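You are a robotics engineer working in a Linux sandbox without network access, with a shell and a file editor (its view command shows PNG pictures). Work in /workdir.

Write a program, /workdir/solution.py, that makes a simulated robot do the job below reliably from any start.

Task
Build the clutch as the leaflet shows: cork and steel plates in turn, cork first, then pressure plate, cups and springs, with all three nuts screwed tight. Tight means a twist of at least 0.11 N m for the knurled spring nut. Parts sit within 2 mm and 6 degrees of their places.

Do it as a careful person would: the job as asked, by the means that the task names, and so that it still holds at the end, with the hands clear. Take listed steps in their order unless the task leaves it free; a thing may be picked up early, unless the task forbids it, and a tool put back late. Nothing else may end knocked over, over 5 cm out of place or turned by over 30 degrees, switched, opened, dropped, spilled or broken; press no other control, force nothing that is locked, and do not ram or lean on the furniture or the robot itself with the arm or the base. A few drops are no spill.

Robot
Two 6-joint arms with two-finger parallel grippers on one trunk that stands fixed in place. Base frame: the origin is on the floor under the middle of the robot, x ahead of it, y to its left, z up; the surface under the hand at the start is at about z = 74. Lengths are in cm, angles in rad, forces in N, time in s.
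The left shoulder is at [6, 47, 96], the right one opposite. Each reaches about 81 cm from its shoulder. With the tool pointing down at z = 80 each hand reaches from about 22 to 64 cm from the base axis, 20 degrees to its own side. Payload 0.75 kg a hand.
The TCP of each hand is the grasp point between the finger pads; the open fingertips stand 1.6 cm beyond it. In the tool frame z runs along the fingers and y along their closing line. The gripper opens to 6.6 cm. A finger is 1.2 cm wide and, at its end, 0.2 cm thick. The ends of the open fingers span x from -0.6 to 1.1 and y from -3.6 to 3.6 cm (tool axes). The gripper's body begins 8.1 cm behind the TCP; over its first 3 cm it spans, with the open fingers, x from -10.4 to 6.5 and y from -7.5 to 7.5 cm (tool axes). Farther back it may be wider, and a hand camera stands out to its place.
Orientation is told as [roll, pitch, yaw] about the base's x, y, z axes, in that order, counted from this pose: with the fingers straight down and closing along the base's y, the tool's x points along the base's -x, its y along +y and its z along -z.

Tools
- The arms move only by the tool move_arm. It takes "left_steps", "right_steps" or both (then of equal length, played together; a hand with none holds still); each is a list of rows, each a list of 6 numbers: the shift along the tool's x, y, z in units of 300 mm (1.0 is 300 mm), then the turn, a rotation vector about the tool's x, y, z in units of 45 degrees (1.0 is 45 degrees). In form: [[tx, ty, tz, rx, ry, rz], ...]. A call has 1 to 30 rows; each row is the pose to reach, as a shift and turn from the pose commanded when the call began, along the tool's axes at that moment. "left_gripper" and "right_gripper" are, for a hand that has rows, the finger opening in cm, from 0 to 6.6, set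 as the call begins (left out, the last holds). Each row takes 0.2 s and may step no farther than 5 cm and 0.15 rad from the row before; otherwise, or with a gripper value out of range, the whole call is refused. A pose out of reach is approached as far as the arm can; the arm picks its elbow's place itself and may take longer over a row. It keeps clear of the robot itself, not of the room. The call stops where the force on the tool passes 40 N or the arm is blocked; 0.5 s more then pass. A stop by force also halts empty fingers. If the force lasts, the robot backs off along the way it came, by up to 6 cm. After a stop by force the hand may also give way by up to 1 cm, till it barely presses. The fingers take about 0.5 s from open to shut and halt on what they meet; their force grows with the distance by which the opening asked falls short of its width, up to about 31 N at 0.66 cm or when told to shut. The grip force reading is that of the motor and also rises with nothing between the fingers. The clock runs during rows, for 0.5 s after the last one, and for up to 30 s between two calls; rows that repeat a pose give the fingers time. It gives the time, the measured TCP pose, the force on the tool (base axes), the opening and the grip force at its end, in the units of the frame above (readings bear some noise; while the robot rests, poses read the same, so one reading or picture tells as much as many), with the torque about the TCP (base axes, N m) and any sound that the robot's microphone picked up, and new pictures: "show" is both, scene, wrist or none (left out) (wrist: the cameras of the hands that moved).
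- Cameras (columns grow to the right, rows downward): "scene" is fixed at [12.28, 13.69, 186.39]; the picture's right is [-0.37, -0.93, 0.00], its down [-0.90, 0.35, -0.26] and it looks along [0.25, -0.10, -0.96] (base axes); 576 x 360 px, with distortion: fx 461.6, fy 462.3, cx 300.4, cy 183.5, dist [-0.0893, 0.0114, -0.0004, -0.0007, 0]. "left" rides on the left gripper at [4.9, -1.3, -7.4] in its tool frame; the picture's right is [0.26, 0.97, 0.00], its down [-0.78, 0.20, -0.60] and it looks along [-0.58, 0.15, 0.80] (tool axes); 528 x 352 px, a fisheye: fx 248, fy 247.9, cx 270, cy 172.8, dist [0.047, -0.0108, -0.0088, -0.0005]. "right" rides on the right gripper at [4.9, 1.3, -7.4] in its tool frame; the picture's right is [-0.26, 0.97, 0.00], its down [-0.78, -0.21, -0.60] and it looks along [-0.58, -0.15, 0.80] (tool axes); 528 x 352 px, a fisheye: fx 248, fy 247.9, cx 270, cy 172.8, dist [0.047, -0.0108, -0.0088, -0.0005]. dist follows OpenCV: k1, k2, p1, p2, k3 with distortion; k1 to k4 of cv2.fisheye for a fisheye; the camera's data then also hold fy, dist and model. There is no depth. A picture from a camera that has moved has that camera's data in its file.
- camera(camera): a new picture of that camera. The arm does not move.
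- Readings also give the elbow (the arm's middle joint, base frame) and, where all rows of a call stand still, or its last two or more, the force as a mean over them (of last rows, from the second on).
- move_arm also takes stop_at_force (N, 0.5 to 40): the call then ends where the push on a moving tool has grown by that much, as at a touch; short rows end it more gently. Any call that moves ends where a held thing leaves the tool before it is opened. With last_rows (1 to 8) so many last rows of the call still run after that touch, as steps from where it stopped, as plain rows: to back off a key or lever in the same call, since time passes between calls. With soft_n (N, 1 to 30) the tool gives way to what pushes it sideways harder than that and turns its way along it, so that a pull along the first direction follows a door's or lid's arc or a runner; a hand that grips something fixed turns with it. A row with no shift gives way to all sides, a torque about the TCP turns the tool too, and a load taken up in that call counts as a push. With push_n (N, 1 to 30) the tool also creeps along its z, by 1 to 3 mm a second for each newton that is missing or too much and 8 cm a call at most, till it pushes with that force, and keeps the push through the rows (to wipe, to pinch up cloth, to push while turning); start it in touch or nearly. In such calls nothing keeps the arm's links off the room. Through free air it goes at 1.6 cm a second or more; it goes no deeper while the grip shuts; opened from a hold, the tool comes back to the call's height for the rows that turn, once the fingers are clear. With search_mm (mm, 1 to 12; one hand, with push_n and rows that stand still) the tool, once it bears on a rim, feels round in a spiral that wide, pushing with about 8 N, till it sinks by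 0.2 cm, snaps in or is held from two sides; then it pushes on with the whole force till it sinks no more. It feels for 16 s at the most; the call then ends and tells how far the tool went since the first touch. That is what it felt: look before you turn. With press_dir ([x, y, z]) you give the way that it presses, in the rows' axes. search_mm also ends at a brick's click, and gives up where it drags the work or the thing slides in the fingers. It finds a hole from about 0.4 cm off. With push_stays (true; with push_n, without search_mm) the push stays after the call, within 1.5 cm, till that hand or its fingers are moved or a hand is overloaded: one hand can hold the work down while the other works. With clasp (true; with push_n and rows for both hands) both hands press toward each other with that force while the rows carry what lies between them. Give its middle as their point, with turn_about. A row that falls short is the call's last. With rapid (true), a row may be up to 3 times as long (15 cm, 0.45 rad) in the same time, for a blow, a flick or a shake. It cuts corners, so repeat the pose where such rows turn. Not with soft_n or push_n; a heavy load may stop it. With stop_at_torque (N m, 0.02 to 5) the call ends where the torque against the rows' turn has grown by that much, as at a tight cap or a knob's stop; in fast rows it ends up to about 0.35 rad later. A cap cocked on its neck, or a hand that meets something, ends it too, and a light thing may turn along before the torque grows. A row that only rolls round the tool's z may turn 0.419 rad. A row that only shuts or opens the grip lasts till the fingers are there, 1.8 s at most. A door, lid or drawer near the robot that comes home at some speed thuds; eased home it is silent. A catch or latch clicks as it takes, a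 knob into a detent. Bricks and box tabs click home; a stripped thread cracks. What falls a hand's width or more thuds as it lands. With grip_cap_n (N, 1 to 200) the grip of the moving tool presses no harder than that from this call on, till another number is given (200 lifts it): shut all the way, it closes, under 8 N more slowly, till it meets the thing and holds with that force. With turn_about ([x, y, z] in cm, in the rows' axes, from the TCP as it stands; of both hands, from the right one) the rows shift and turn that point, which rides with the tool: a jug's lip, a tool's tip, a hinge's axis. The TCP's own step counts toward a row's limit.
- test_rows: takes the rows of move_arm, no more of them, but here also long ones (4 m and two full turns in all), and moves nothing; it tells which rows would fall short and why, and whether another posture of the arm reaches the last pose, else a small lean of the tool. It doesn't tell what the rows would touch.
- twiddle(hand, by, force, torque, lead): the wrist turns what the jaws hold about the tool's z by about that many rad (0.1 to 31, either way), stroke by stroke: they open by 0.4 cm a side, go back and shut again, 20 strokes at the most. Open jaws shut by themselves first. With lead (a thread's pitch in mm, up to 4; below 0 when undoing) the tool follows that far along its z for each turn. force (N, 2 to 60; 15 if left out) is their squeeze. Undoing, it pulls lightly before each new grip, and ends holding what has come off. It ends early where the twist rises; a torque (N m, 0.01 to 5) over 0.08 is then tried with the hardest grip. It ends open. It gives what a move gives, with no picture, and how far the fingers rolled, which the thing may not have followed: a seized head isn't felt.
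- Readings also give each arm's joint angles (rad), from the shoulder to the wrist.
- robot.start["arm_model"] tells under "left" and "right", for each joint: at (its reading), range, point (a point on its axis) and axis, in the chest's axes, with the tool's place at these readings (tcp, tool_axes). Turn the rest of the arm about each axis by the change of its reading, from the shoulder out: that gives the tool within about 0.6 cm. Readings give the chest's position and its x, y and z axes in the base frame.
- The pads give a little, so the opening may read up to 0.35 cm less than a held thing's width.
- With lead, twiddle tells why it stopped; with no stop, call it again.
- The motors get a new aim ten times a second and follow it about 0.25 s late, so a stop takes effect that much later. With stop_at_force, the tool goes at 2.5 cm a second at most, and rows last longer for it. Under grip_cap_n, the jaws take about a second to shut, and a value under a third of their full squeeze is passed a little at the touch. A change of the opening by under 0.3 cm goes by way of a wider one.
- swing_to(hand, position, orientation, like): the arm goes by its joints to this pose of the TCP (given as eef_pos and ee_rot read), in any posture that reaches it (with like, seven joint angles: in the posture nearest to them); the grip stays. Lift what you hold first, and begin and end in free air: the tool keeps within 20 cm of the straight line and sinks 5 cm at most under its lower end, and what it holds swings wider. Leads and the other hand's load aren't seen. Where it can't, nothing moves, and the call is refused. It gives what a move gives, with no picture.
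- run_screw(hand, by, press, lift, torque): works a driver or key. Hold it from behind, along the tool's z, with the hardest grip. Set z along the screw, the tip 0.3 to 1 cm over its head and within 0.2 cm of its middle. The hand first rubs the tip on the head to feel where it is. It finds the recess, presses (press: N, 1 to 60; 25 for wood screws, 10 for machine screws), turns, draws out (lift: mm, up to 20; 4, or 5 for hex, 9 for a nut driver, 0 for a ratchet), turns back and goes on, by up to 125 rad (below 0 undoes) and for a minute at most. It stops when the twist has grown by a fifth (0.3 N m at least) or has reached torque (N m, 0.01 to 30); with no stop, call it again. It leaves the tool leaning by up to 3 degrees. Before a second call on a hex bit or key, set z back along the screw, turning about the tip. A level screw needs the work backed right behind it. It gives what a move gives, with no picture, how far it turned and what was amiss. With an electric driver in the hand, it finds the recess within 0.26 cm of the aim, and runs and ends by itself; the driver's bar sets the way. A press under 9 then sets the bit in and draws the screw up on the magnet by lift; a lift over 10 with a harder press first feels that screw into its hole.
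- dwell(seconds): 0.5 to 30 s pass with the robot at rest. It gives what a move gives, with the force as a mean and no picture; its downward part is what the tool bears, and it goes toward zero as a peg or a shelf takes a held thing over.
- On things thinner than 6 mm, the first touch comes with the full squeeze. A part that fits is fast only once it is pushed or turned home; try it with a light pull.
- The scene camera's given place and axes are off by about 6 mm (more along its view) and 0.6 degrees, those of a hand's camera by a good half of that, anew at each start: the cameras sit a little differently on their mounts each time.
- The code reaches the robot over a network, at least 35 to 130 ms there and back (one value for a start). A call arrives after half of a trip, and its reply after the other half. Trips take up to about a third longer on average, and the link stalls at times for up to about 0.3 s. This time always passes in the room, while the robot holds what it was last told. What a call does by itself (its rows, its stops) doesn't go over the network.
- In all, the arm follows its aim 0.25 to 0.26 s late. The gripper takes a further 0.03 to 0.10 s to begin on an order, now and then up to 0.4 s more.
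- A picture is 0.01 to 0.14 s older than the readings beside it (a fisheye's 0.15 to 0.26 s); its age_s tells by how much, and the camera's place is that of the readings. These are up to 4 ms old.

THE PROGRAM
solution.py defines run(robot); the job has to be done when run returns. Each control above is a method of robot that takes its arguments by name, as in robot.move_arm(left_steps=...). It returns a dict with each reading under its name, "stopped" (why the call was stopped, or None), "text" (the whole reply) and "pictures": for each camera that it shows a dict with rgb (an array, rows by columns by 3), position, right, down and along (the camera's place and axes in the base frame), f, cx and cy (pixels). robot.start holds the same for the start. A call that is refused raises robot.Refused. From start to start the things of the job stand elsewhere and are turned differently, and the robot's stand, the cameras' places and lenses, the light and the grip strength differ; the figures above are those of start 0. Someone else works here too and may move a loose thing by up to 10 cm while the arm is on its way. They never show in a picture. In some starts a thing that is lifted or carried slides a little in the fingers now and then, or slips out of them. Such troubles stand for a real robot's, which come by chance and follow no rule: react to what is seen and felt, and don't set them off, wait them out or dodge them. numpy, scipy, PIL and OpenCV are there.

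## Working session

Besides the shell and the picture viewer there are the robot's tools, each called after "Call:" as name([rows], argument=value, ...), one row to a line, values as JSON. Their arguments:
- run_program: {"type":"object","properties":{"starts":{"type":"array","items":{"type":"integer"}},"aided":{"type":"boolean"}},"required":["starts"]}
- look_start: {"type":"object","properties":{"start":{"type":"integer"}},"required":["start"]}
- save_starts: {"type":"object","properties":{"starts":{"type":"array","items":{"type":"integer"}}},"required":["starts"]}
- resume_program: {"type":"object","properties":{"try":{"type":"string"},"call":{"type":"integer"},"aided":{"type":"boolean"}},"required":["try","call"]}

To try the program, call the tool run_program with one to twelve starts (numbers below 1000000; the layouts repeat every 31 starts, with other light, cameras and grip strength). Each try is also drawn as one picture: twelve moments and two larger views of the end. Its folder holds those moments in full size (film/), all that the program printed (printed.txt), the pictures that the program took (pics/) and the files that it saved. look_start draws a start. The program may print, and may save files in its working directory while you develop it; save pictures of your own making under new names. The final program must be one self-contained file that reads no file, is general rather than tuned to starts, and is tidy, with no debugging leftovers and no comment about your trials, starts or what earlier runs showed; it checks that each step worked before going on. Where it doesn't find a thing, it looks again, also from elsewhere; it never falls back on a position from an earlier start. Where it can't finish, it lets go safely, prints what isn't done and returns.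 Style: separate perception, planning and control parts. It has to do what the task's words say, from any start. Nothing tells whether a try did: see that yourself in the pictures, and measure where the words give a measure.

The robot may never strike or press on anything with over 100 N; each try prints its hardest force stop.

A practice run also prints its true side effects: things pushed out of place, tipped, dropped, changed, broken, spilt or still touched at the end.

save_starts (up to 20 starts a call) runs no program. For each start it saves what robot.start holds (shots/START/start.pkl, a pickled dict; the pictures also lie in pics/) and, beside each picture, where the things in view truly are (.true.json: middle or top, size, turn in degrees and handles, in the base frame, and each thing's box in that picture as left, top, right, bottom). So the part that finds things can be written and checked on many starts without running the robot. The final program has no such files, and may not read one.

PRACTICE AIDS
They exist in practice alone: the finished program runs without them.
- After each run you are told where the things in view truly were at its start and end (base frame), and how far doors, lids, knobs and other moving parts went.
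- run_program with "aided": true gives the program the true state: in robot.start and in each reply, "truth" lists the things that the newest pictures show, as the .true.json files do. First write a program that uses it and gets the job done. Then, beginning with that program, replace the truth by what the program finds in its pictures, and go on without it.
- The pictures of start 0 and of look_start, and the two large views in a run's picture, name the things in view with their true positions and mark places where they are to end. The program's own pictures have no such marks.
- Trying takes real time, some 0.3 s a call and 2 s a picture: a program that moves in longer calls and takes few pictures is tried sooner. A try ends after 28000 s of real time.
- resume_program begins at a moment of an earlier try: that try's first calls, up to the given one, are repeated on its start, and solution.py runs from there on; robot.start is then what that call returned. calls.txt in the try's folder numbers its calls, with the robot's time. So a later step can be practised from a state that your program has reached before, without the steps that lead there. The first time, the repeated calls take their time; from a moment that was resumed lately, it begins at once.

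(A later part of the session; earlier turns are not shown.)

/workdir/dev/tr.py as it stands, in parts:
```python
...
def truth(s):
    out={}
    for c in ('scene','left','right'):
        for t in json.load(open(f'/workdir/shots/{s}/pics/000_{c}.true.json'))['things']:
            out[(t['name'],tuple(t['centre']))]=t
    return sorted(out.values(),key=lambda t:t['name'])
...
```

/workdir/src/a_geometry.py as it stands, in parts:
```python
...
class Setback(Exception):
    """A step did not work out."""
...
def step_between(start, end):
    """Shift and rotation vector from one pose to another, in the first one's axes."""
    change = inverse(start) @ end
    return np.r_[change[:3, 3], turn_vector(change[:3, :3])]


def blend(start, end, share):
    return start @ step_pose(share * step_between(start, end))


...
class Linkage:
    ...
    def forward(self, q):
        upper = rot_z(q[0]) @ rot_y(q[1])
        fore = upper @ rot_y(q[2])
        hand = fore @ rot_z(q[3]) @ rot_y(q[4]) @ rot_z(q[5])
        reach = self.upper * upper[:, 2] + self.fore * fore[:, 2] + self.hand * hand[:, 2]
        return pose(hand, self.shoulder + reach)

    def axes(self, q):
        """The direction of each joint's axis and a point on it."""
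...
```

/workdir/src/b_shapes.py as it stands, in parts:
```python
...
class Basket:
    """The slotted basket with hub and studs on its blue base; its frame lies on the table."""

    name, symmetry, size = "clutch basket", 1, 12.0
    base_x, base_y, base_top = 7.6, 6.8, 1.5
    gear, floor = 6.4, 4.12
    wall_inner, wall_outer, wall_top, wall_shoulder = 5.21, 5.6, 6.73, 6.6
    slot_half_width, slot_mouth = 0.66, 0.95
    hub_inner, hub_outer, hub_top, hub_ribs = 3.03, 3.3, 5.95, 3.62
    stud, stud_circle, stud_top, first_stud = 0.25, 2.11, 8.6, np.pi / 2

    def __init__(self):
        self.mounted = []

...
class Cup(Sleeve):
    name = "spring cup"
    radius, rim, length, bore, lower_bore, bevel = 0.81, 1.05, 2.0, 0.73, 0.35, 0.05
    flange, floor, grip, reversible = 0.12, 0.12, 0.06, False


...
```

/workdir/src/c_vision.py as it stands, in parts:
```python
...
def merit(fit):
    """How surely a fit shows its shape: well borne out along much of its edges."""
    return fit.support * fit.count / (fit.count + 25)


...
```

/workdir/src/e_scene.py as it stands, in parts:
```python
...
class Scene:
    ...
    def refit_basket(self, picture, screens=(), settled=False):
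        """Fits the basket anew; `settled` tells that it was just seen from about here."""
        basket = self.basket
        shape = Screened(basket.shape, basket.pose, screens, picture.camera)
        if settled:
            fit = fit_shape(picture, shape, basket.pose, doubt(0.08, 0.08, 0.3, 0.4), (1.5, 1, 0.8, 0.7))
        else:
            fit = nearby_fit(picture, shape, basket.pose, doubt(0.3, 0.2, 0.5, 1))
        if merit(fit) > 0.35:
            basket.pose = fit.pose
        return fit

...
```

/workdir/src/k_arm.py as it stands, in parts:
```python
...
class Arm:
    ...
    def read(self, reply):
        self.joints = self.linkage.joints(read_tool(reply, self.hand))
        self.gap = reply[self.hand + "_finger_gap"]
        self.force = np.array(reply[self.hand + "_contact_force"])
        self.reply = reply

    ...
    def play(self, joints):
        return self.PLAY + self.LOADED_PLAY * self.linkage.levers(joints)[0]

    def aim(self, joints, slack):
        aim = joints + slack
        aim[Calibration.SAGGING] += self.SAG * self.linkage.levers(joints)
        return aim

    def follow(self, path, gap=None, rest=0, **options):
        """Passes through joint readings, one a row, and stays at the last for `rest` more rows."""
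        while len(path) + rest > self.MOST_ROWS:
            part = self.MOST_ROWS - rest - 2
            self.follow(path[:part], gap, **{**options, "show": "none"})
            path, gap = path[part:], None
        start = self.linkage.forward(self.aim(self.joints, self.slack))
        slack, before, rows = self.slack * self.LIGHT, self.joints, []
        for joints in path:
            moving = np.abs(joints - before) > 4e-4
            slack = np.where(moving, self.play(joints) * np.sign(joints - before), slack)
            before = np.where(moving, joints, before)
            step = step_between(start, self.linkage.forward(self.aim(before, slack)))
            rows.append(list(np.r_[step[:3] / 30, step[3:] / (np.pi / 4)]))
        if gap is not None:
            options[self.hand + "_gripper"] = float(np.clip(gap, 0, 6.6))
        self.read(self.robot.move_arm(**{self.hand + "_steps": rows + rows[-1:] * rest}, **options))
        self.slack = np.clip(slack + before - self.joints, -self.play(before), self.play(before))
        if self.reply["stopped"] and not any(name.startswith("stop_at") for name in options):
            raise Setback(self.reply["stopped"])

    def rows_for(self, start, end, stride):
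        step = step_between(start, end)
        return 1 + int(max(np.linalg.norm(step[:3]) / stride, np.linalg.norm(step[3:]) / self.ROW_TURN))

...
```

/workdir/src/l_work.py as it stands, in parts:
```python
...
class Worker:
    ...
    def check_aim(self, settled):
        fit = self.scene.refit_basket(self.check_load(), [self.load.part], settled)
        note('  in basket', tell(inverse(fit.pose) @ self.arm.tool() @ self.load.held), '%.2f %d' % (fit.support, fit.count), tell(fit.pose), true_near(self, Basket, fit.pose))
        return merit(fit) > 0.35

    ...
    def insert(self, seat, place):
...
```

View /workdir/start0/pics/000_scene.png

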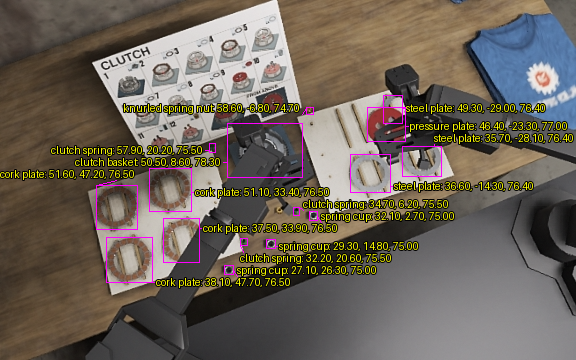

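```bash
cd /workdir; ls runs v | head -150; cat runs/015_start24/notes.txt | tail -70; cat runs/015_start24/printed.txt | tail -20
```

```text
runs:
002_start1
004_start0
005_start11
005_start2
005_start22
005_start6
006_start2
006_start6
007_start5
007_start7
008_start11
009_start11
010_start11
011_start11
012_start11
012_start24
013_start11
013_start24
013_start26
014_start24
015_start23
015_start24
015_start26

v:
a.png
b.png
c.png
[22] sight pressure plate [ 35.24 -13.25  76.85] yaw 153.5 lean 0.2 0.78 139 [-0.36 -0.13  0.09] ('TRUE', [35.0, -13.3, 77.3], -177.0, 0)
[23] sight pressure plate [ 35.26 -13.28  76.85] yaw 153.4 lean 0.0 0.73 137 [-0.03  0.02 -0.01] ('TRUE', [35.0, -13.3, 77.3], -177.0, 0)
[25] pick miss [ 0.    0.05  0.16 -0.  ]
[26] gap 1.15 of 1.2 [-0.1   0.13  0.11 -0.  ]
[27] held [-0.22  0.03  0.08 -0.25 -0.14 -0.26] 0.79 101 [ 35.3  -13.31  80.56] yaw -86.3 lean 0.8 ('TRUE', [35.1, -13.4, 80.9], -177.0, 1)
[28] held [ 0.03  0.    0.   -0.15  0.03 -0.03] 0.71 102 [50.47 17.56 86.65] yaw -118.7 lean 0.9 ('TRUE', [50.7, 17.3, 87.0], 150.0, 1)
[28]   in basket [ 0.46  0.   12.59] yaw -30.6 lean 0.8 0.51 71 [50.51 18.03 74.06] yaw -88.1 lean 0.3 ('TRUE', [50.7, 17.8, 78.3], -89.0, 0)
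[32] held [ 0.   -0.    0.    0.07 -0.03  0.1 ] 0.68 101 [50.41 17.98 83.58] yaw -118.2 lean 0.6 ('TRUE', [50.6, 17.7, 83.9], 151.0, 1)
[32]   in basket [-0.   -0.12  9.58] yaw -29.8 lean 1.1 0.58 60 [50.62 18.01 74.  ] yaw -88.5 lean 0.6 ('TRUE', [50.7, 17.8, 78.3], -89.0, 0)
[33] lined [-0.    0.02 -0.05  0.01]
[37] held [ 0.01 -0.   -0.01 -0.03  0.14 -0.05] 0.67 102 [50.47 17.99 81.5 ] yaw -118.4 lean 0.6 ('TRUE', [50.7, 17.7, 81.8], 151.0, 1)
[37]   in basket [ 0.01 -0.04  7.46] yaw -29.9 lean 0.8 0.51 100 [50.59 18.04 74.04] yaw -88.5 lean 0.7 ('TRUE', [50.7, 17.8, 78.3], -89.0, 0)
[37] lined [ 0.04  0.01  0.1  -0.  ]
[38] insert miss [-0.1  -0.01 -0.25 -0.  ] [-3.8  2.8  6.8] drop 0.1
[40]   seat fits [0.55 0.55 0.54 0.54 0.55 0.55 0.55 0.55]
[40] LAID [0.03 0.01 6.4 ] yaw 90.3 lean 0.3 want [0.  0.  6.3] yaw 90.0 lean 0.0 0.65 139 ('TRUE', [50.8, 17.7, 80.8], 151.0, 0) ('TRUE', [50.7, 17.8, 78.3], -89.0, 0)
[41] sight spring cup [42.68 32.87 76.36] yaw 0.5 lean 0.0 0.69 40 [-0.03  0.1  -0.04] ('TRUE', [43.2, 32.7, 76.4], -123.0, 0)
[41] MOVE spring cup 0.25 left 0.0 True [0.   2.11 5.42] yaw 60.0 lean 0.0 cpu 1.0
[42] sight spring cup [42.71 32.86 76.36] yaw 0.5 lean 0.1 0.67 50 [ 0.03 -0.01  0.  ] ('TRUE', [43.2, 32.7, 76.4], -123.0, 0)
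[43] sight spring cup [42.75 32.89 76.38] yaw 0.5 lean 0.3 0.61 56 [0.05 0.03 0.01] ('TRUE', [43.2, 32.7, 76.4], -123.0, 0)
[46] pick miss [ 0.09 -0.02  0.17 -0.  ]
[47] gap 2.0 of 2.1 [ 0.17 -0.1   0.22 -0.01]
[48] held [ 0.08  0.03 -0.07 -1.65 -1.24  0.01] 0.57 48 [42.39 33.13 80.67] yaw -14.4 lean 2.3 ('TRUE', [42.9, 32.9, 80.6], -123.0, 2)
[49] held [-0.03  0.02  0.1  -0.35  0.1  -0.01] 0.57 49 [52.53 18.04 86.94] yaw -28.7 lean 0.6 ('TRUE', [52.8, 17.8, 86.9], -137.0, 1)
[49]   in basket [ 0.07  2.13 12.95] yaw 59.5 lean 0.3 0.52 219 [50.45 18.08 73.99] yaw -88.2 lean 0.3 ('TRUE', [50.7, 17.8, 78.3], -89.0, 0)
[52] held [ 0.03 -0.01 -0.06 -0.25  0.04 -0.  ] 0.59 48 [52.29 18.26 83.73] yaw -27.9 lean 1.4 ('TRUE', [52.5, 18.0, 83.6], -136.0, 3)
[52]   in basket [-0.14  1.83  9.68] yaw 60.1 lean 1.5 0.53 184 [50.53 18.07 74.04] yaw -88.0 lean 0.4 ('TRUE', [50.7, 17.8, 78.3], -89.0, 0)
[53] lined [-0.05  0.03  0.57 -0.  ]
[56] held [ 0.1  -0.05 -0.14  1.1   0.93  0.01] 0.61 48 [52.46 18.17 82.01] yaw -28.0 lean 1.2 ('TRUE', [52.8, 17.8, 81.8], -136.0, 2)
[56]   in basket [-0.06  1.97  7.91] yaw 60.1 lean 1.5 0.53 174 [50.55 18.09 74.09] yaw -88.1 lean 0.5 ('TRUE', [50.7, 17.8, 78.3], -89.0, 0)
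[60] lined [ 0.09 -0.05  0.69  0.  ]
[61] insert miss [-0.06  0.05  0.   -0.  ] [-2.2  1.5  6.6] drop 0.9534529546929988
[63]   seat fits [0.44 0.44 0.43 0.13 0.11 0.15 0.13 0.14 0.07 0.08 0.1 ]
[63] LAID [0.05 2.11 5.62] yaw -0.0 lean 0.3 want [0.   2.11 5.42] yaw 0.0 lean 0.0 0.71 40 ('TRUE', [52.9, 17.8, 79.6], -138.0, 0) ('TRUE', [50.7, 17.8, 78.3], -89.0, 0)
[64] sight spring cup [28.06 18.94 75.01] yaw 0.5 lean 0.0 0.80 40 [ 0.03 -0.01  0.01] ('TRUE', [28.4, 19.0, 75.0], 3.0, 0)
[64] MOVE spring cup 0.25 left 0.0 True [-1.83 -1.05  5.42] yaw 60.0 lean 0.0 cpu 1.1
[65] sight spring cup [28.09 19.02 74.99] yaw 0.5 lean 0.1 0.77 50 [ 0.03  0.08 -0.02] ('TRUE', [28.4, 19.0, 75.0], 3.0, 0)
[66] sight spring cup [28.14 18.99 74.95] yaw 0.5 lean 0.3 0.61 54 [ 0.05 -0.02 -0.04] ('TRUE', [28.4, 19.0, 75.0], 3.0, 0)
[69] pick miss [-0.05 -0.    0.05  0.  ]
[70] gap 1.99 of 2.1 [-0.07 -0.01  0.08  0.01]
[71] held [-0.04  0.02 -0.   -1.45 -0.51  0.  ] 0.60 49 [28.08 19.16 79.38] yaw -44.6 lean 1.7 ('TRUE', [28.4, 19.2, 79.4], 3.0, 1)
[72] held [-0.04  0.    0.09 -0.87 -0.24 -0.  ] 0.56 47 [49.37 19.91 86.89] yaw -28.3 lean 1.2 ('TRUE', [49.7, 19.7, 86.9], 20.0, 1)
[72]   in basket [-1.9  -1.03 12.92] yaw 60.1 lean 1.0 0.58 266 [50.47 18.05 73.97] yaw -88.4 lean 0.1 ('TRUE', [50.7, 17.8, 78.3], -89.0, 0)
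[77] held [ 0.01 -0.   -0.01 -0.34  0.05 -0.  ] 0.40 46 [49.23 19.78 84.13] yaw -28.5 lean 0.3 ('TRUE', [49.5, 19.5, 84.1], 19.0, 2)
[77]   in basket [-1.74 -1.19 10.15] yaw 60.0 lean 0.5 0.65 233 [50.5  18.06 73.98] yaw -88.4 lean 0.2 ('TRUE', [50.7, 17.8, 78.3], -89.0, 0)
[78] lined [-0.02  0.04  0.05  0.  ]
[81] held [ 0.13 -0.01 -0.13  0.34  1.9  -0.02] 0.53 45 [49.24 19.99 82.17] yaw -28.3 lean 2.2 ('TRUE', [49.6, 19.6, 82.0], 20.0, 1)
[81]   in basket [-1.93 -1.23  8.15] yaw 60.0 lean 2.4 0.67 222 [50.55 18.08 74.02] yaw -88.4 lean 0.2 ('TRUE', [50.7, 17.8, 78.3], -89.0, 0)
[82] lined [0.05 0.01 0.02 0.01]
[83] insert miss [-0.09  0.04 -0.07  0.  ] [-2.4  0.2  5.8] drop 0.7177528118304393
[85]   seat fits [0.42 0.42 0.4  0.38 0.16 0.17 0.13 0.1  0.13 0.11 0.05]
[85] LAID [-1.88 -0.96  5.65] yaw -0.0 lean 0.8 want [-1.83 -1.05  5.42] yaw 0.0 lean 0.0 0.69 40 ('TRUE', [49.8, 19.6, 79.6], 30.0, 3) ('TRUE', [50.7, 17.8, 78.3], -89.0, 0)
[86] sight spring cup [60.82 46.44 75.01] yaw 0.5 lean 0.2 0.53 50 [0.02 0.31 0.01] ('TRUE', [61.4, 45.9, 75.0], 43.0, 0)
[86] MOVE spring cup 0.35 left 0.0 True [ 1.83 -1.06  5.42] yaw 0.0 lean 0.0 cpu 1.2
[87] sight spring cup [60.83 46.43 75.01] yaw 0.5 lean 0.2 0.65 50 [ 0.01 -0.01  0.  ] ('TRUE', [61.4, 45.9, 75.0], 43.0, 0)
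[88] sight spring cup [60.88 46.47 75.01] yaw 0.5 lean 0.3 0.63 54 [ 0.05  0.03 -0.  ] ('TRUE', [61.4, 45.9, 75.0], 43.0, 0)
[90] pick miss [ 0.05 -0.01  0.25 -0.  ]
[91] gap 1.82 of 2.1 [ 0.05  0.1   0.34 -0.  ]
[92] held [ 0.    0.03 -0.16 -0.32 -0.89  0.  ] 0.60 39 [60.46 46.38 79.17] yaw 0.4 lean 0.5 ('TRUE', [61.1, 45.8, 79.0], 43.0, 1)
[93] held [ 0.03 -0.01 -0.06 -0.03 -0.17  0.  ] 0.79 38 [49.76 16.22 87.07] yaw -88.3 lean 0.9 ('TRUE', [50.1, 16.0, 87.0], -45.0, 1)
[93]   in basket [ 1.76 -0.7  13.2 ] yaw 0.1 lean 0.7 0.55 214 [50.45 18.03 73.88] yaw -88.4 lean 0.2 ('TRUE', [50.7, 17.8, 78.3], -89.0, 0)
[96] held [ 0.01 -0.01 -0.02  0.07  0.12  0.  ] 0.68 38 [49.52 16.1  84.06] yaw -88.5 lean 0.5 ('TRUE', [49.8, 15.9, 84.0], -46.0, 1)
[96]   in basket [ 1.9  -1.1  10.08] yaw -0.1 lean 0.4 0.53 164 [50.59 18.   73.97] yaw -88.4 lean 0.2 ('TRUE', [50.7, 17.8, 78.3], -89.0, 0)
[98] lined [-0.03  0.04  0.18  0.  ]
[101] held [ 0.01 -0.   -0.02  0.23  0.51  0.  ] 0.71 38 [49.55 16.11 83.44] yaw -88.7 lean 1.2 ('TRUE', [49.8, 15.9, 83.4], -46.0, 2)
[101]   in basket [ 1.97 -1.01  9.48] yaw -0.3 lean 1.4 0.55 164 [50.54 18.04 73.96] yaw -88.4 lean 0.5 ('TRUE', [50.7, 17.8, 78.3], -89.0, 0)
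[102] lined [-0.    0.02 -0.71  0.01]
[103] insert miss [ 0.05  0.   -0.08 -0.  ] [-0.9 -0.4 17.9] drop 1.1419945986203928
[105]   seat fits [0.42 0.44 0.18 0.12 0.12 0.14 0.15 0.13 0.07 0.06 0.08]
[105] LAID [ 1.75 -1.25  5.73] yaw 0.0 lean 1.8 want [ 1.83 -1.06  5.42] yaw 0.0 lean 0.0 0.72 40 ('TRUE', [49.6, 16.0, 79.6], -39.0, 3) ('TRUE', [50.7, 17.8, 78.3], -89.0, 0)
    self.go(tool, gap=6.6, **SEE)
    ~~~~~~~^^^^^^^^^^^^^^^^^^^^^^
  File "solution.py", line 1575, in go
    arm.travel(self.space.route(arm.hand, arm.joints, arm.joints_for(tool), np.concatenate(points)), **options)
    ~~~~~~~~~~^^^^^^^^^^^^^^^^^^^^^^^^^^^^^^^^^^^^^^^^^^^^^^^^^^^^^^^^^^^^^^^^^^^^^^^^^^^^^^^^^^^^^^^^^^^^^^^^^
  File "solution.py", line 1496, in travel
    self.follow(np.array([np.interp(marks, progress, column) for column in fine.T]).T, **options)
    ~~~~~~~~~~~^^^^^^^^^^^^^^^^^^^^^^^^^^^^^^^^^^^^^^^^^^^^^^^^^^^^^^^^^^^^^^^^^^^^^^^^^^^^^^^^^^
  File "solution.py", line 1468, in follow
    self.read(self.robot.move_arm(**{self.hand + "_steps": rows + rows[-1:] * rest}, **options))
              ~~~~~~~~~~~~~~~~~~~^^^^^^^^^^^^^^^^^^^^^^^^^^^^^^^^^^^^^^^^^^^^^^^^^^^^^^^^^^^^^^
  File "solution.py", line 1709, in call
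    try: r = getattr(s.r, name)(**kw)
             ~~~~~~~~~~~~~~~~~~^^^^^^
           ~~~~~~~~~~~~^^
Refused: row 9 steps farther than a row can; nothing moved
```

```bash
cd /workdir; python3 - <<'E'
import re
p='src/k_arm.py';s=open(p).read()
old=s[s.index('    def follow('):s.index('    def rows_for(')]
new='''    def aims(self, path):
        """The poses to command for passing through joint readings, and the readings and slack at the end."""
        slack, before = self.slack * self.LIGHT, self.joints
        poses = [self.linkage.forward(self.aim(self.joints, self.slack))]
        for joints in path:
            moving = np.abs(joints - before) > 4e-4
            slack = np.where(moving, self.play(joints) * np.sign(joints - before), slack)
            before = np.where(moving, joints, before)
            last, following = poses[-1], self.linkage.forward(self.aim(before, slack))
            step = step_between(last, following)
            count = 1 + int(max(np.linalg.norm(step[:3]) / 4.9, np.linalg.norm(step[3:]) / 0.147))
            poses += [blend(last, following, (k + 1) / count) for k in range(count)]
        return poses, before, slack

    def send(self, steps, gap=None, **options):
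        """Plays steps from the commanded pose, in cm and rad along the tool's axes."""
        rows = [list(np.r_[step[:3] / 30, step[3:] / (np.pi / 4)]) for step in np.array(steps, float)]
        if gap is not None:
            options[self.hand + "_gripper"] = float(np.clip(gap, 0, 6.6))
        self.read(self.robot.move_arm(**{self.hand + "_steps": rows}, **options))

    def follow(self, path, gap=None, rest=0, **options):
        """Passes through joint readings, one a row, and stays at the last for `rest` more rows."""
        poses, joints, slack = self.aims(path)
        if len(poses) - 1 + rest > self.MOST_ROWS:
            part = min(len(path) * 2 // 3, self.MOST_ROWS - 4)
            self.follow(path[:part], gap, **{**options, "show": "none"})
            return self.follow(path[part:], None, rest, **options)
        self.send([step_between(poses[0], aim) for aim in poses[1:] + poses[-1:] * rest], gap, **options)
        self.slack = np.clip(slack + joints - self.joints, -self.play(joints), self.play(joints))
        if self.reply["stopped"] and not any(name.startswith("stop_at") for name in options):
            raise Setback(self.reply["stopped"])

'''
s=s.replace(old,new);open(p,'w').write(s)
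p='src/e_scene.py';s=open(p).read()
s=s.replace("if merit(fit) > 0.35:\n            basket.pose","if fit.support > 0.4 and fit.count > 25:\n            basket.pose");open(p,'w').write(s)
p='src/l_work.py';s=open(p).read()
s=s.replace("return merit(fit) > 0.35","return fit.support > 0.4 and fit.count > 25");open(p,'w').write(s)
p='src/b_shapes.py';s=open(p).read()
s=s.replace("gear, floor = 6.4, 4.12","gear, floor = 6.4, 4.15").replace("flange, floor, grip, reversible = 0.12, 0.12, 0.06, False","flange, floor, grip, reversible = 0.25, 0.12, 0.1, False");open(p,'w').write(s)
E
./build.sh exp/e5.py exp/e6.py
python3 - <<'E'
import sys;sys.path.insert(0,'/workdir/dev')
from tr import truth
import numpy as np
for s in range(31):
    T=truth(s);b=[t for t in T if 'basket' in t['name']]
    if not b: print(s,'none');continue
    c=b[0]['centre'];pp=[t['centre'][:2] for t in T if 'pressure' in t['name']]
    print(s,c[:2],b[0]['yaw'],'L %.1f R %.1f'%(np.hypot(c[0]-6,c[1]-47),np.hypot(c[0]-6,c[1]+47)),pp)
E
```

```text
1857 solution.py
0 [50.5, 8.6] -88.0 L 58.8 R 71.2 [[46.4, -23.3]]
1 [51.7, 13.0] -88.0 L 57.0 R 75.4 [[48.2, -15.5]]
2 [42.3, 9.1] 81.0 L 52.5 R 66.8 [[52.8, -25.4]]
3 [52.0, 2.9] -89.0 L 63.7 R 67.9 [[42.5, -34.6]]
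4 [47.0, 24.1] 108.0 L 47.0 R 82.1 [[49.7, -10.4]]
5 [44.9, 9.3] -172.0 L 54.2 R 68.4 [[47.7, -11.0]]
6 [46.5, 19.0] -90.0 L 49.2 R 77.4 [[39.8, -7.9]]
7 [52.8, 13.7] 27.0 L 57.4 R 76.6 [[59.4, -14.1]]
8 [52.8, 3.3] -93.0 L 64.0 R 68.7 [[51.0, -27.3]]
9 [51.2, 24.5] -91.0 L 50.5 R 84.6 [[44.4, -6.8]]
10 [47.6, -10.2] -91.0 L 70.7 R 55.5 [[50.8, -38.1]]
11 [46.8, 19.3] -89.0 L 49.3 R 77.8 [[36.1, -8.2]]
12 [47.3, 18.4] -99.0 L 50.2 R 77.3 [[44.4, -8.0]]
13 [42.3, 9.2] -89.0 L 52.4 R 66.9 [[41.1, -18.0]]
14 [58.6, 13.5] -91.0 L 62.4 R 80.2 [[63.1, -18.9]]
15 [44.4, 4.0] 18.0 L 57.7 R 63.8 [[48.6, -27.1]]
16 [51.5, 14.0] -90.0 L 56.2 R 76.1 [[55.1, -14.5]]
17 [55.4, -0.5] -93.0 L 68.5 R 67.8 [[60.8, -40.7]]
18 [51.5, 24.0] -90.0 L 51.0 R 84.3 [[45.7, -5.3]]
19 [45.3, -1.1] -91.0 L 62.1 R 60.4 [[44.4, -26.0]]
20 [38.0, 4.2] 172.0 L 53.4 R 60.4 [[49.0, -28.6]]
21 [55.0, 28.9] -98.0 L 52.2 R 90.3 [[45.6, -11.5]]
22 [38.4, 12.9] -10.0 L 47.0 R 68.1 [[42.5, -6.3]]
23 [52.6, 15.2] -86.0 L 56.4 R 77.7 [[44.5, -25.4]]
24 [50.7, 17.8] -89.0 L 53.4 R 78.7 [[35.0, -13.3]]
25 [53.8, 24.4] -96.0 L 52.9 R 85.9 [[51.8, -13.1]]
26 [45.9, 20.2] -90.0 L 48.1 R 78.2 [[40.1, -17.3]]
27 [53.9, 3.5] -90.0 L 64.7 R 69.6 [[54.2, -22.8]]
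28 [39.7, 19.8] 175.0 L 43.3 R 74.8 [[48.5, -4.3]]
29 [54.9, 3.9] -79.0 L 65.2 R 70.6 [[41.7, -21.5]]
30 [50.4, 13.2] -88.0 L 55.8 R 74.8 [[58.2, -16.6]]
```

Call:
run_program(starts=[24,26,28], aided=true)

```text
start 24: the program crashed; ended at 298 s after 163 calls; force stops 0; side effects: none; picture: runs/016_start24/film.png
truly, at the start (base frame, cm): clutch basket middle [50.7, 17.8, 78.3], turned -89.0 degrees; cork plate middle [34.8, 45.4, 76.5], turned -88.0 degrees; steel plate middle [36.7, -4.7, 76.4], turned -104.0 degrees; cork plate middle [48.3, 43.8, 76.5], turned -76.0 degrees; steel plate middle [36.7, -18.5, 76.4], turned -85.0 degrees; cork plate middle [36.5, 59.1, 76.5], turned -103.0 degrees; steel plate middle [50.3, -18.5, 76.4], turned -110.0 degrees; cork plate middle [50.0, 57.5, 76.5], turned -82.0 degrees; pressure plate middle [35.0, -13.3, 77.3], turned -177.0 degrees; spring cup middle [61.4, 45.9, 75.0], turned 43.0 degrees; clutch spring middle [36.6, 15.9, 75.5], turned 135.0 degrees; spring cup middle [43.2, 32.7, 76.4], turned -123.0 degrees; clutch spring middle [38.6, 34.3, 76.9], turned 152.0 degrees; spring cup middle [28.4, 19.0, 75.0], turned 3.0 degrees; clutch spring middle [59.4, -4.5, 75.5], turned -122.0 degrees; knurled spring nut middle [61.4, -8.2, 74.8], turned -27.0 degrees
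truly, at the end (base frame, cm): clutch basket middle [50.7, 17.8, 78.3], turned -89.0 degrees; cork plate middle [34.8, 45.4, 76.5], turned -88.0 degrees; steel plate middle [36.7, -4.7, 76.4], turned -104.0 degrees; cork plate middle [48.3, 43.8, 76.5], turned -76.0 degrees; steel plate middle [36.7, -18.5, 76.4], turned -85.0 degrees; cork plate middle [36.5, 59.1, 76.5], turned -103.0 degrees; steel plate middle [50.3, -18.5, 76.4], turned -110.0 degrees; cork plate middle [50.0, 57.5, 76.5], turned -82.0 degrees; pressure plate middle [50.8, 17.7, 80.8], turned 149.0 degrees; spring cup middle [49.7, 15.9, 79.6], turned -44.0 degrees; clutch spring middle [52.8, 17.8, 80.2], turned 152.0 degrees; spring cup middle [52.8, 17.7, 79.6], turned -133.0 degrees; clutch spring middle [49.7, 19.5, 80.2], turned 120.0 degrees; spring cup middle [49.7, 19.6, 79.6], turned 19.0 degrees; clutch spring middle [36.5, 4.1, 76.0], turned -71.0 degrees; knurled spring nut middle [61.4, -8.2, 74.8], turned -27.0 degrees
Traceback (most recent call last):
  File "solution.py", line 1856, in run
    for seat in S[7:14]: mount(w,seat)
                         ~~~~~^^^^^^^^
  File "solution.py", line 1831, in mount
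    part,m=fetch(w,seat);w.insert(seat,m.place);laid(w,seat)
           ~~~~~^^^^^^^^
  File "solution.py", line 1824, in fetch
    w.put_down(m.place)
    ~~~~~~~~~~^^^^^^^^^
  File "solution.py", line 1664, in put_down
    self.sight(load.part, 0.8)
    ~~~~~~~~~~^^^^^^^^^^^^^^^^
  File "solution.py", line 1605, in sight
    raise Setback("the %s is not where it was" % part.shape.name)
<run_path>.Setback: the spring is not where it was

start 26: the program crashed; ended at 504 s after 236 calls; force stops 0; side effects: none; picture: runs/016_start26/film.png
truly, at the start (base frame, cm): clutch basket middle [45.9, 20.2, 78.3], turned -90.0 degrees; cork plate middle [34.7, 42.6, 76.5], turned -82.0 degrees; steel plate middle [37.8, -4.0, 76.4], turned -104.0 degrees; cork plate middle [48.3, 42.5, 76.5], turned -70.0 degrees; steel plate middle [37.7, -17.8, 76.4], turned -86.0 degrees; cork plate middle [34.9, 56.4, 76.5], turned -97.0 degrees; steel plate middle [51.3, -17.9, 76.4], turned -110.0 degrees; cork plate middle [48.5, 56.3, 76.5], turned -76.0 degrees; pressure plate middle [40.1, -17.3, 77.3], turned -126.0 degrees; spring cup middle [27.3, 23.2, 75.0], turned 30.0 degrees; spring cup middle [35.9, 25.2, 75.0], turned 96.0 degrees; clutch spring middle [56.1, 18.2, 75.5], turned 66.0 degrees; spring cup middle [56.4, 14.7, 75.0], turned -3.0 degrees; knurled spring nut middle [26.7, 10.6, 74.8], turned 116.0 degrees; knurled spring nut middle [60.8, -5.9, 74.8], turned 129.0 degrees; knurled spring nut middle [27.4, 0.1, 74.8], turned 116.0 degrees
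truly, at the end (base frame, cm): clutch basket middle [45.6, 20.8, 78.3], turned -86.0 degrees; cork plate middle [34.7, 42.6, 76.5], turned -82.0 degrees; steel plate middle [37.8, -4.0, 76.4], turned -104.0 degrees; cork plate middle [48.3, 42.5, 76.5], turned -70.0 degrees; steel plate middle [37.7, -17.8, 76.4], turned -86.0 degrees; cork plate middle [34.9, 56.4, 76.5], turned -97.0 degrees; steel plate middle [51.3, -17.9, 76.4], turned -110.0 degrees; cork plate middle [48.5, 56.3, 76.5], turned -76.0 degrees; pressure plate middle [45.6, 20.8, 80.8], turned 35.0 degrees; knurled spring nut middle [47.7, 20.9, 83.0], turned -24.0 degrees; knurled spring nut middle [60.8, -5.9, 74.8], turned 129.0 degrees; knurled spring nut middle [29.0, -5.0, 74.8], turned 122.0 degrees; clutch fittings board middle [44.5, -7.8, 75.1], turned -90.0 degrees; folded blue t-shirt middle [45.9, -58.4, 76.9], turned -89.0 degrees; folded blue t-shirt middle [47.6, -57.9, 74.9], turned -91.0 degrees
the nut is not where it was
Traceback (most recent call last):
  File "solution.py", line 1818, in fetch
    try: w.use(m.hand);w.pick(part,m)
                       ~~~~~~^^^^^^^^
  File "solution.py", line 1616, in pick
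    tool = self.sight(part, 0.4) @ tool
           ~~~~~~~~~~^^^^^^^^^^^
  File "solution.py", line 1605, in sight
    raise Setback("the %s is not where it was" % part.shape.name)
<run_path>.Setback: the nut is not where it was

During handling of the above exception, another exception occurred:

Traceback (most recent call last):
  File "solution.py", line 1857, in run
    for seat in S[14:16]: nut(w,seat)
                          ~~~^^^^^^^^
  File "solution.py", line 1839, in nut
    part,m=fetch(w,seat);arm=w.arm;h=arm.hand;w.bring(m.place);B=w.scene.basket
           ~~~~~^^^^^^^^
  File "solution.py", line 1822, in fetch
    close_look(w,part);continue
    ~~~~~~~~~~^^^^^^^^
  File "solution.py", line 1808, in close_look
    if w.look(part.pose[:3,3],20 if isinstance(part.shape,Plate) else 14) is not None: w.sight(part,1.5);return
                                                                                       ~~~~~~~^^^^^^^^^^
  File "solution.py", line 1605, in sight
    raise Setback("the %s is not where it was" % part.shape.name)
<run_path>.Setback: the nut is not where it was

start 28: the program crashed; ended at 110 s after 35 calls; force stops 0; side effects: cl press is still touched; picture: runs/016_start28/film.png
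truly, at the start (base frame, cm): clutch basket middle [39.7, 19.8, 78.3], turned 175.0 degrees; cork plate middle [35.2, 43.2, 76.5], turned -81.0 degrees; steel plate middle [36.7, -4.7, 76.4], turned -104.0 degrees; cork plate middle [48.8, 43.2, 76.5], turned -69.0 degrees; steel plate middle [36.7, -18.5, 76.4], turned -87.0 degrees; cork plate middle [35.2, 57.0, 76.5], turned -96.0 degrees; steel plate middle [50.3, -18.5, 76.4], turned -110.0 degrees; cork plate middle [48.8, 57.0, 76.5], turned -75.0 degrees; pressure plate middle [48.5, -4.3, 77.1], turned -17.0 degrees; spring cup middle [28.7, 11.2, 75.0], turned -101.0 degrees; clutch spring middle [26.2, 33.1, 75.5], turned 88.0 degrees; spring cup middle [34.8, 33.6, 76.4], turned -168.0 degrees; clutch spring middle [56.7, 14.8, 75.5], turned 130.0 degrees; spring cup middle [28.6, 18.8, 75.0], turned 39.0 degrees; clutch spring middle [40.4, 9.7, 75.5], turned 130.0 degrees; knurled spring nut middle [28.0, -13.8, 74.8], turned -57.0 degrees
truly, at the end (base frame, cm): clutch basket middle [39.7, 19.8, 78.3], turned 175.0 degrees; cork plate middle [35.2, 43.2, 76.5], turned -81.0 degrees; steel plate middle [36.7, -4.7, 76.4], turned -104.0 degrees; cork plate middle [48.8, 43.2, 76.5], turned -69.0 degrees; steel plate middle [36.7, -18.5, 76.4], turned -87.0 degrees; cork plate middle [35.2, 57.0, 76.5], turned -96.0 degrees; steel plate middle [50.3, -18.5, 76.4], turned -110.0 degrees; cork plate middle [48.8, 57.0, 76.5], turned -75.0 degrees; pressure plate middle [39.6, 19.8, 81.5], turned -65.0 degrees; spring cup middle [28.7, 11.2, 75.0], turned -101.0 degrees; clutch spring middle [26.2, 33.1, 75.5], turned 88.0 degrees; spring cup middle [34.8, 33.6, 76.4], turned -168.0 degrees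; clutch spring middle [56.7, 14.8, 75.5], turned 130.0 degrees; spring cup middle [28.6, 18.8, 75.0], turned 39.0 degrees; clutch spring middle [40.4, 9.7, 75.5], turned 130.0 degrees; knurled spring nut middle [28.0, -13.8, 74.8], turned -57.0 degrees
Traceback (most recent call last):
  File "solution.py", line 1856, in run
    for seat in S[7:14]: mount(w,seat)
                         ~~~~~^^^^^^^^
  File "solution.py", line 1831, in mount
    part,m=fetch(w,seat);w.insert(seat,m.place);laid(w,seat)
                         ~~~~~~~~^^^^^^^^^^^^^^
  File "solution.py", line 1697, in insert
    self.line_up(place, Basket.wall_top + 0.45, True)
    ~~~~~~~~~~~~^^^^^^^^^^^^^^^^^^^^^^^^^^^^^^^^^^^^^
  File "solution.py", line 1683, in line_up
    raise Setback("the basket is not where it was")
<run_path>.Setback: the basket is not where it was
```

```bash
cd /workdir; sed -n '/MOVE spring 0/,$p' runs/016_start26/notes.txt | cut -c1-260 | tail -75
```

```text
[157] pick miss [ 0.08 -0.1   0.21 -0.  ]
[160] gap 1.13 of 1.24 [-0.11  0.09  0.34 -0.  ]
[161] held [-0.06  0.1  -0.    0.89  0.27 -0.25] 0.55 41 [50.49  8.34 80.91] yaw -44.0 lean 1.1 ('TRUE', [50.0, 8.0, 81.1], 115.0, 1)
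[162] held [-0.02  0.02  0.07  0.73 -0.   -0.21] 0.53 42 [45.06 22.25 87.74] yaw -28.9 lean 1.0 ('TRUE', [44.8, 21.9, 88.0], 130.0, 1)
[162]   in basket [-1.68 -0.83 13.79] yaw 59.8 lean 0.9 0.58 212 [45.99 20.58 73.95] yaw -88.7 lean 0.3 ('TRUE', [45.9, 20.2, 78.3], -90.0, 0)
[165] held [-0.03  0.    0.07 -0.05  0.77  0.02] 0.54 43 [44.84 22.44 84.43] yaw -28.5 lean 0.6 ('TRUE', [44.5, 22.1, 84.8], 130.0, 2)
[165]   in basket [-1.85 -1.16 10.44] yaw 60.2 lean 0.4 0.57 218 [46.   20.64 73.98] yaw -88.7 lean 0.2 ('TRUE', [45.9, 20.2, 78.3], -90.0, 0)
[168] lined [ 0.02 -0.03  0.24 -0.  ]
[174] held [-0.07  0.02  0.05  0.22 -2.1  -0.08] 0.36 42 [45.08 22.43 82.81] yaw -28.5 lean 1.7 ('TRUE', [44.7, 22.0, 83.2], 130.0, 3)
[174]   in basket [-1.85 -0.91  8.74] yaw 60.3 lean 2.1 0.60 204 [45.97 20.62 74.06] yaw -88.8 lean 0.5 ('TRUE', [45.9, 20.2, 78.3], -90.0, 0)
[176] lined [ 0.02 -0.05 -0.09 -0.  ]
[177] insert miss [-0.28  0.05 -0.78 -0.  ] [ 5.8 -2.6  4.7] drop 0.1
[179]   seat fits [0.25 0.1  0.11 0.1  0.1  0.15 0.12 0.15 0.12 0.12 0.1 ]
[179] LAID [-1.86 -1.06  6.11] yaw -0.0 lean 0.6 want [-1.83 -1.05  6.2 ] yaw 0.0 lean 0.0 0.38 46 ('TRUE', [44.9, 22.0, 80.2], 129.0, 0) ('TRUE', [45.9, 20.2, 78.3], -90.0, 0)
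[180] sight spring [48.8  66.01 75.48] yaw 1.1 lean 0.2 0.62 72 [ 0.38  0.03 -0.02] ('TRUE', [49.3, 65.6, 75.5], -96.0, 0)
[180] MOVE spring 0.01 left 0.0 True [ 1.83 -1.06  6.2 ] yaw 15.0 lean 0.0 cpu 0.6
[181] sight spring [48.83 66.1  75.49] yaw 1.1 lean 0.4 0.59 74 [0.02 0.08 0.01] ('TRUE', [49.3, 65.6, 75.5], -96.0, 0)
[182] sight spring [48.81 66.12 75.45] yaw 1.1 lean 0.5 0.60 74 [-0.01  0.03 -0.03] ('TRUE', [49.3, 65.6, 75.5], -96.0, 0)
[184] pick miss [-0.01  0.    0.08  0.  ]
[185] gap 1.15 of 1.24 [-0.02  0.04  0.1   0.  ]
[186] held [-0.01  0.05 -0.1   0.02 -1.91 -0.  ] 0.56 38 [48.59 65.95 79.91] yaw 30.9 lean 1.9 ('TRUE', [49.1, 65.4, 79.9], -96.0, 1)
[187] held [-0.02  0.01 -0.04  0.61  0.79  0.02] 0.51 37 [45.1  18.78 87.73] yaw -73.7 lean 1.5 ('TRUE', [45.0, 18.5, 87.7], 160.0, 3)
[187]   in basket [ 1.77 -0.81 13.73] yaw 15.1 lean 1.6 0.49 225 [45.93 20.6  74.  ] yaw -88.9 lean 0.3 ('TRUE', [45.9, 20.2, 78.3], -90.0, 0)
[190] held [ 0.02 -0.03 -0.06 -0.75 -0.1  -0.01] 0.48 37 [44.78 18.8  84.6 ] yaw -73.9 lean 1.2 ('TRUE', [44.7, 18.4, 84.5], 159.0, 2)
[190]   in basket [ 1.77 -1.2  10.61] yaw 14.8 lean 0.9 0.59 184 [45.99 20.64 74.  ] yaw -88.8 lean 0.3 ('TRUE', [45.9, 20.2, 78.3], -90.0, 0)
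[192] lined [0.04 0.04 0.08 0.  ]
[194] held [ 0.19 -0.04  0.19  0.56 -1.01  0.01] 0.35 42 [44.78 18.96 82.41] yaw -73.7 lean 1.5 ('TRUE', [44.8, 18.4, 82.5], 160.0, 2)
[194]   in basket [ 1.61 -1.22  8.38] yaw 14.9 lean 1.4 0.61 167 [46.   20.64 74.04] yaw -88.6 lean 0.4 ('TRUE', [45.9, 20.2, 78.3], -90.0, 0)
[195] lined [-0.06 -0.02  0.29  0.  ]
[196] insert miss [ 0.05 -0.1   0.1  -0.01] [ 1.4 -0.1  1. ] drop 0.1
[198]   seat fits [0.25 0.26 0.28 0.1  0.09 0.15 0.15 0.1  0.08 0.09 0.08]
[198] LAID [ 1.74 -1.04  6.59] yaw 0.0 lean 1.9 want [ 1.83 -1.06  6.2 ] yaw 0.0 lean 0.0 0.40 54 ('TRUE', [44.9, 18.3, 80.2], 156.0, 0) ('TRUE', [45.9, 20.2, 78.3], -90.0, 0)
[199] sight nut [26.88 10.79 74.8 ] yaw 1.1 lean 0.0 0.53 70 [ 0.01  0.23 -0.  ] ('TRUE', [26.7, 10.6, 74.8], 116.0, 0)
[199] MOVE nut 0.00 left 0.0 True [0.   2.11 9.4 ] yaw 60.0 lean 0.0 cpu 0.5
[200] sight nut [26.87 10.8  74.79] yaw 1.1 lean 0.3 0.55 74 [-0.01  0.01 -0.01] ('TRUE', [26.7, 10.6, 74.8], 116.0, 0)
[201] sight nut [26.92 10.83 74.77] yaw 1.1 lean 0.4 0.44 72 [ 0.06  0.03 -0.01] ('TRUE', [26.7, 10.6, 74.8], 116.0, 0)
[204] pick miss [ 0.09 -0.24  0.19  0.  ]
[206] gap 1.39 of 1.48 [ 0.03 -0.04  0.26 -0.  ]
[207] held [-0.05  0.   -0.06 -0.13 -1.46  0.  ] 0.50 34 [26.73 11.13 79.15] yaw -58.8 lean 1.3 ('TRUE', [26.5, 11.0, 79.2], 116.0, 1)
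[208] held [-0.07  0.03  0.21  0.25  1.03  0.  ] 0.57 36 [47.94 20.71 86.55] yaw -28.6 lean 1.2 ('TRUE', [47.8, 20.3, 86.7], 146.0, 2)
[208]   in basket [-0.09  2.06 12.51] yaw 60.2 lean 1.5 0.46 195 [45.98 20.6  74.03] yaw -88.8 lean 0.4 ('TRUE', [45.9, 20.2, 78.3], -90.0, 0)
[215] held [-0.05  0.01  0.1   0.39  0.13 -0.01] 0.45 39 [48.1  20.48 83.93] yaw -29.0 lean 0.6 ('TRUE', [47.9, 20.1, 84.1], 145.0, 0)
[215]   in basket [0.14 2.11 9.94] yaw 59.8 lean 0.8 0.49 152 [46.   20.63 73.99] yaw -88.7 lean 0.3 ('TRUE', [45.9, 20.2, 78.3], -90.0, 0)
[217] lined [ 0.01 -0.07  0.05 -0.  ]
[218] down foot [0.06 0.16 8.12] q6 -0.06 gap 1.4 [0.2 0.4 4.2] [-0.07, 0.12, 0.04] ('TRUE', [48.0, 20.2, 83.1], 141.0, 0)
[219] turned foot [ 0.08 -0.24  8.04] q6 2.34 gap 1.4 [-6.3  4.   5.5] [-0.02, -0.1, 0.06] ('TRUE', [48.0, 20.2, 83.1], 2.0, 0)
[220] turned foot [-0.01 -0.25  8.05] q6 2.64 gap 1.4 [-6.1  4.5  4.6] [-0.04, -0.02, 0.05] ('TRUE', [48.0, 20.2, 83.1], -15.0, 0)
[221] STOPPED the grip shut on nothing
[221] TEXT fingers rolled: 6.283 | strokes: 3
[221] twiddle foot [ 0.43 -1.19  6.18] q6 -2.09 gap 3.1 [-4.   1.5 -3.4] [-0.01, 0.18, -0.05] ('TRUE', [48.0, 20.2, 83.1], -15.0, 0)
[222] look foot [ 0.43 -1.2   6.2 ] q6 -2.09 gap 3.09 [-3.   1.2 -7.5] [-0.08, 0.46, -0.04] ('TRUE', [48.0, 20.2, 83.0], -14.0, 0)
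[223] STOPPED the jaws are shut, and hold nothing
[223] TEXT fingers rolled: 0.0 | strokes: 0
[223] twiddle foot [ 0.45 -1.21  6.23] q6 -2.08 gap 3.1 [-7.5  3.7 -2.2] [-0.04, 0.14, -0.05] ('TRUE', [48.0, 20.2, 83.0], -14.0, 0)
[224] look foot [ 0.45 -1.21  6.24] q6 -2.08 gap 3.04 [-7.5  4.3 -1.3] [0.03, 0.4, -0.09] ('TRUE', [48.0, 20.2, 83.0], -15.0, 0)
[225] STOPPED the jaws are shut, and hold nothing
[225] TEXT fingers rolled: 0.0 | strokes: 0
[225] twiddle foot [ 0.47 -1.21  6.24] q6 -2.07 gap 3.06 [-5.5  2.3 -1.4] [0.05, 0.1, -0.11] ('TRUE', [48.0, 20.2, 83.0], -15.0, 0)
[226] look foot [ 0.47 -1.21  6.25] q6 -2.07 gap 3.03 [-6.9  3.4 -2.6] [-0.04, 0.35, -0.15] ('TRUE', [48.0, 20.2, 83.0], -15.0, 0)
[227] STOPPED the jaws are shut, and hold nothing
[227] TEXT fingers rolled: 0.0 | strokes: 0
[227] twiddle foot [ 0.48 -1.21  6.26] q6 -2.07 gap 3.08 [-5.8  3.7 -1.6] [0.02, 0.1, -0.12] ('TRUE', [48.0, 20.2, 83.0], -15.0, 0)
[228] look foot [ 0.46 -1.24  6.26] q6 -2.07 gap 3.04 [-5.   2.4 -1.9] [-0.03, 0.34, -0.01] ('TRUE', [48.0, 20.2, 83.0], -15.0, 0)
[229] STOPPED the jaws are shut, and hold nothing
[229] TEXT fingers rolled: 0.0 | strokes: 0
[229] twiddle foot [ 0.47 -1.26  6.27] q6 -2.07 gap 3.03 [-6.6  4.1 -3.2] [-0.01, 0.08, -0.09] ('TRUE', [48.0, 20.2, 83.0], -15.0, 0)
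[230] look foot [ 0.47 -1.25  6.27] q6 -2.07 gap 3.01 [-5.2  2.7 -1.2] [-0.04, 0.28, -0.13] ('TRUE', [48.0, 20.2, 83.0], -15.0, 0)
[231]   seat fits [0.13 0.12 0.06 0.05 0.09 0.07 0.05 0.1  0.04 0.08 0.09]
[231] LAID [-0.02  2.09  9.48] yaw 0.0 lean 0.5 want [0.   2.11 9.4 ] yaw 0.0 lean 0.0 0.25 25 ('TRUE', [47.0, 20.9, 83.5], -25.0, 4) ('TRUE', [45.3, 20.7, 78.7], -86.0, 4)
[232] sight nut [27.69  0.31 74.79] yaw 1.1 lean 0.1 0.48 70 [-0.07  0.24 -0.01] ('TRUE', [47.7, 20.9, 83.0], -24.0, 0)
[232] MOVE nut 0.00 left 0.0 True [-1.83 -1.05  9.4 ] yaw 60.0 lean 0.0 cpu 0.5
[233] sight nut [27.73  0.28 74.75] yaw 1.1 lean 0.3 0.52 72 [ 0.04 -0.03 -0.04] ('TRUE', [47.7, 20.9, 83.0], -24.0, 0)
[234] sight nut [27.99  0.75 74.73] yaw 1.1 lean 0.3 0.15 72 [ 0.27  0.47 -0.02] ('TRUE', [47.7, 20.9, 83.0], -24.0, 0)
[234] SETBACK the nut is not where it was
[236] sight nut [26.82  0.35 74.75] yaw 1.1 lean 0.3 0.10 72 [-0.91  0.08  0.01] ('TRUE', [47.7, 20.9, 83.0], -24.0, 0)
```

```bash
cd /workdir; tail -12 runs/016_start24/notes.txt | cut -c1-220; echo; tail -12 runs/016_start28/notes.txt | cut -c1-220
```

```text
[149]   seat fits [0.2  0.21 0.23 0.1  0.1  0.19 0.13 0.15 0.14 0.12 0.09]
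[149] LAID [-1.83 -1.12  6.65] yaw -0.0 lean 0.4 want [-1.83 -1.05  6.2 ] yaw 0.0 lean 0.0 0.33 54 ('TRUE', [49.7, 19.5, 80.2], 120.0, 0) ('TRUE', [50.7, 17.8, 78.3], -89.0, 0)
[151] sight spring [59.29 -4.07 75.39] yaw 0.5 lean 0.2 0.45 76 [ 0.07  0.19 -0.11] ('TRUE', [59.4, -4.5, 75.5], -122.0, 0)
[151] MOVE spring 0.49 right 29.999999999999996 False [38.74  5.26 76.9 ] yaw 30.0 lean 0.0 cpu 2.6
[152] sight spring [59.3  -4.04 75.32] yaw 0.5 lean 0.5 0.58 74 [ 0.02  0.03 -0.07] ('TRUE', [59.4, -4.5, 75.5], -122.0, 0)
[153] sight spring [59.42 -3.96 75.24] yaw 0.5 lean 0.6 0.51 76 [ 0.12  0.08 -0.08] ('TRUE', [59.4, -4.5, 75.5], -122.0, 0)
[156] pick miss [ 0.02 -0.05  0.19  0.  ]
[157] gap 1.1 of 1.24 [-0.13 -0.11  0.11  0.  ]
[158] held [-0.22 -0.06  0.01 -0.12  2.17  0.07] 0.41 51 [59.59 -3.81 79.86] yaw 45.6 lean 1.5 ('TRUE', [59.5, -4.4, 80.1], -121.0, 1)
[159] held [-0.09 -0.04  0.15  0.22 -0.83 -0.14] 0.47 48 [38.97  5.42 81.37] yaw 30.2 lean 0.8 ('TRUE', [38.8, 5.1, 81.7], -137.0, 2)
[161] put miss [ 0.07  0.13 -0.2   0.  ]
[163] sight spring [37.9   4.84 76.91] yaw 30.0 lean 0.1 0.17 74 [-0.8   0.14  0.01] ('TRUE', [36.5, 4.1, 76.0], -71.0, 90)

[22] sight pressure plate [49.91 -4.36 76.71] yaw -47.1 lean 0.3 0.66 135 [0.32 0.23 0.08] ('TRUE', [48.5, -4.3, 77.1], -17.0, 0)
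[23] sight pressure plate [49.93 -4.38 76.75] yaw -47.0 lean 0.3 0.68 122 [0.03 0.   0.04] ('TRUE', [48.5, -4.3, 77.1], -17.0, 0)
[25] pick miss [-0.05 -0.01  0.1   0.  ]
[26] gap 1.2 of 1.2 [-0.15  0.01  0.12  0.  ]
[27] held [-0.07  0.02  0.03  0.31 -0.81 -0.02] 0.75 112 [49.79 -4.01 80.08] yaw -167.8 lean 1.1 ('TRUE', [48.4, -3.9, 80.4], -18.0, 1)
[28] held [ 0.03 -0.01 -0.02  0.2   0.4   0.05] 0.68 112 [40.89 19.79 86.72] yaw 145.2 lean 0.2 ('TRUE', [39.8, 19.9, 87.1], -65.0, 0)
[28]   in basket [-0.04 -0.15 12.74] yaw -29.7 lean 0.4 0.63 61 [40.83 19.69 73.98] yaw 174.9 lean 0.2 ('TRUE', [39.7, 19.8, 78.3], 175.0, 0)
[31] held [ 0.    0.02  0.01  0.01 -0.25 -0.2 ] 0.64 112 [40.66 19.64 83.28] yaw 145.2 lean 0.7 ('TRUE', [39.5, 19.8, 83.7], -65.0, 1)
[31]   in basket [ 0.25 -0.05  9.37] yaw -30.1 lean 1.0 0.51 75 [40.93 19.62 73.92] yaw 175.3 lean 0.3 ('TRUE', [39.7, 19.8, 78.3], 175.0, 0)
[32] lined [0.03 0.01 0.21 0.  ]
[35] held [ 0.01 -0.   -0.01  0.05  0.41 -0.14] 0.60 112 [40.75 19.67 81.15] yaw 145.5 lean 1.3 ('TRUE', [39.6, 19.8, 81.5], -65.0, 2)
[35]   in basket [0.1  0.03 7.2 ] yaw -29.6 lean 1.1 0.39 124 [40.89 19.71 73.95] yaw 175.1 lean 0.4 ('TRUE', [39.7, 19.8, 78.3], 175.0, 0)
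```

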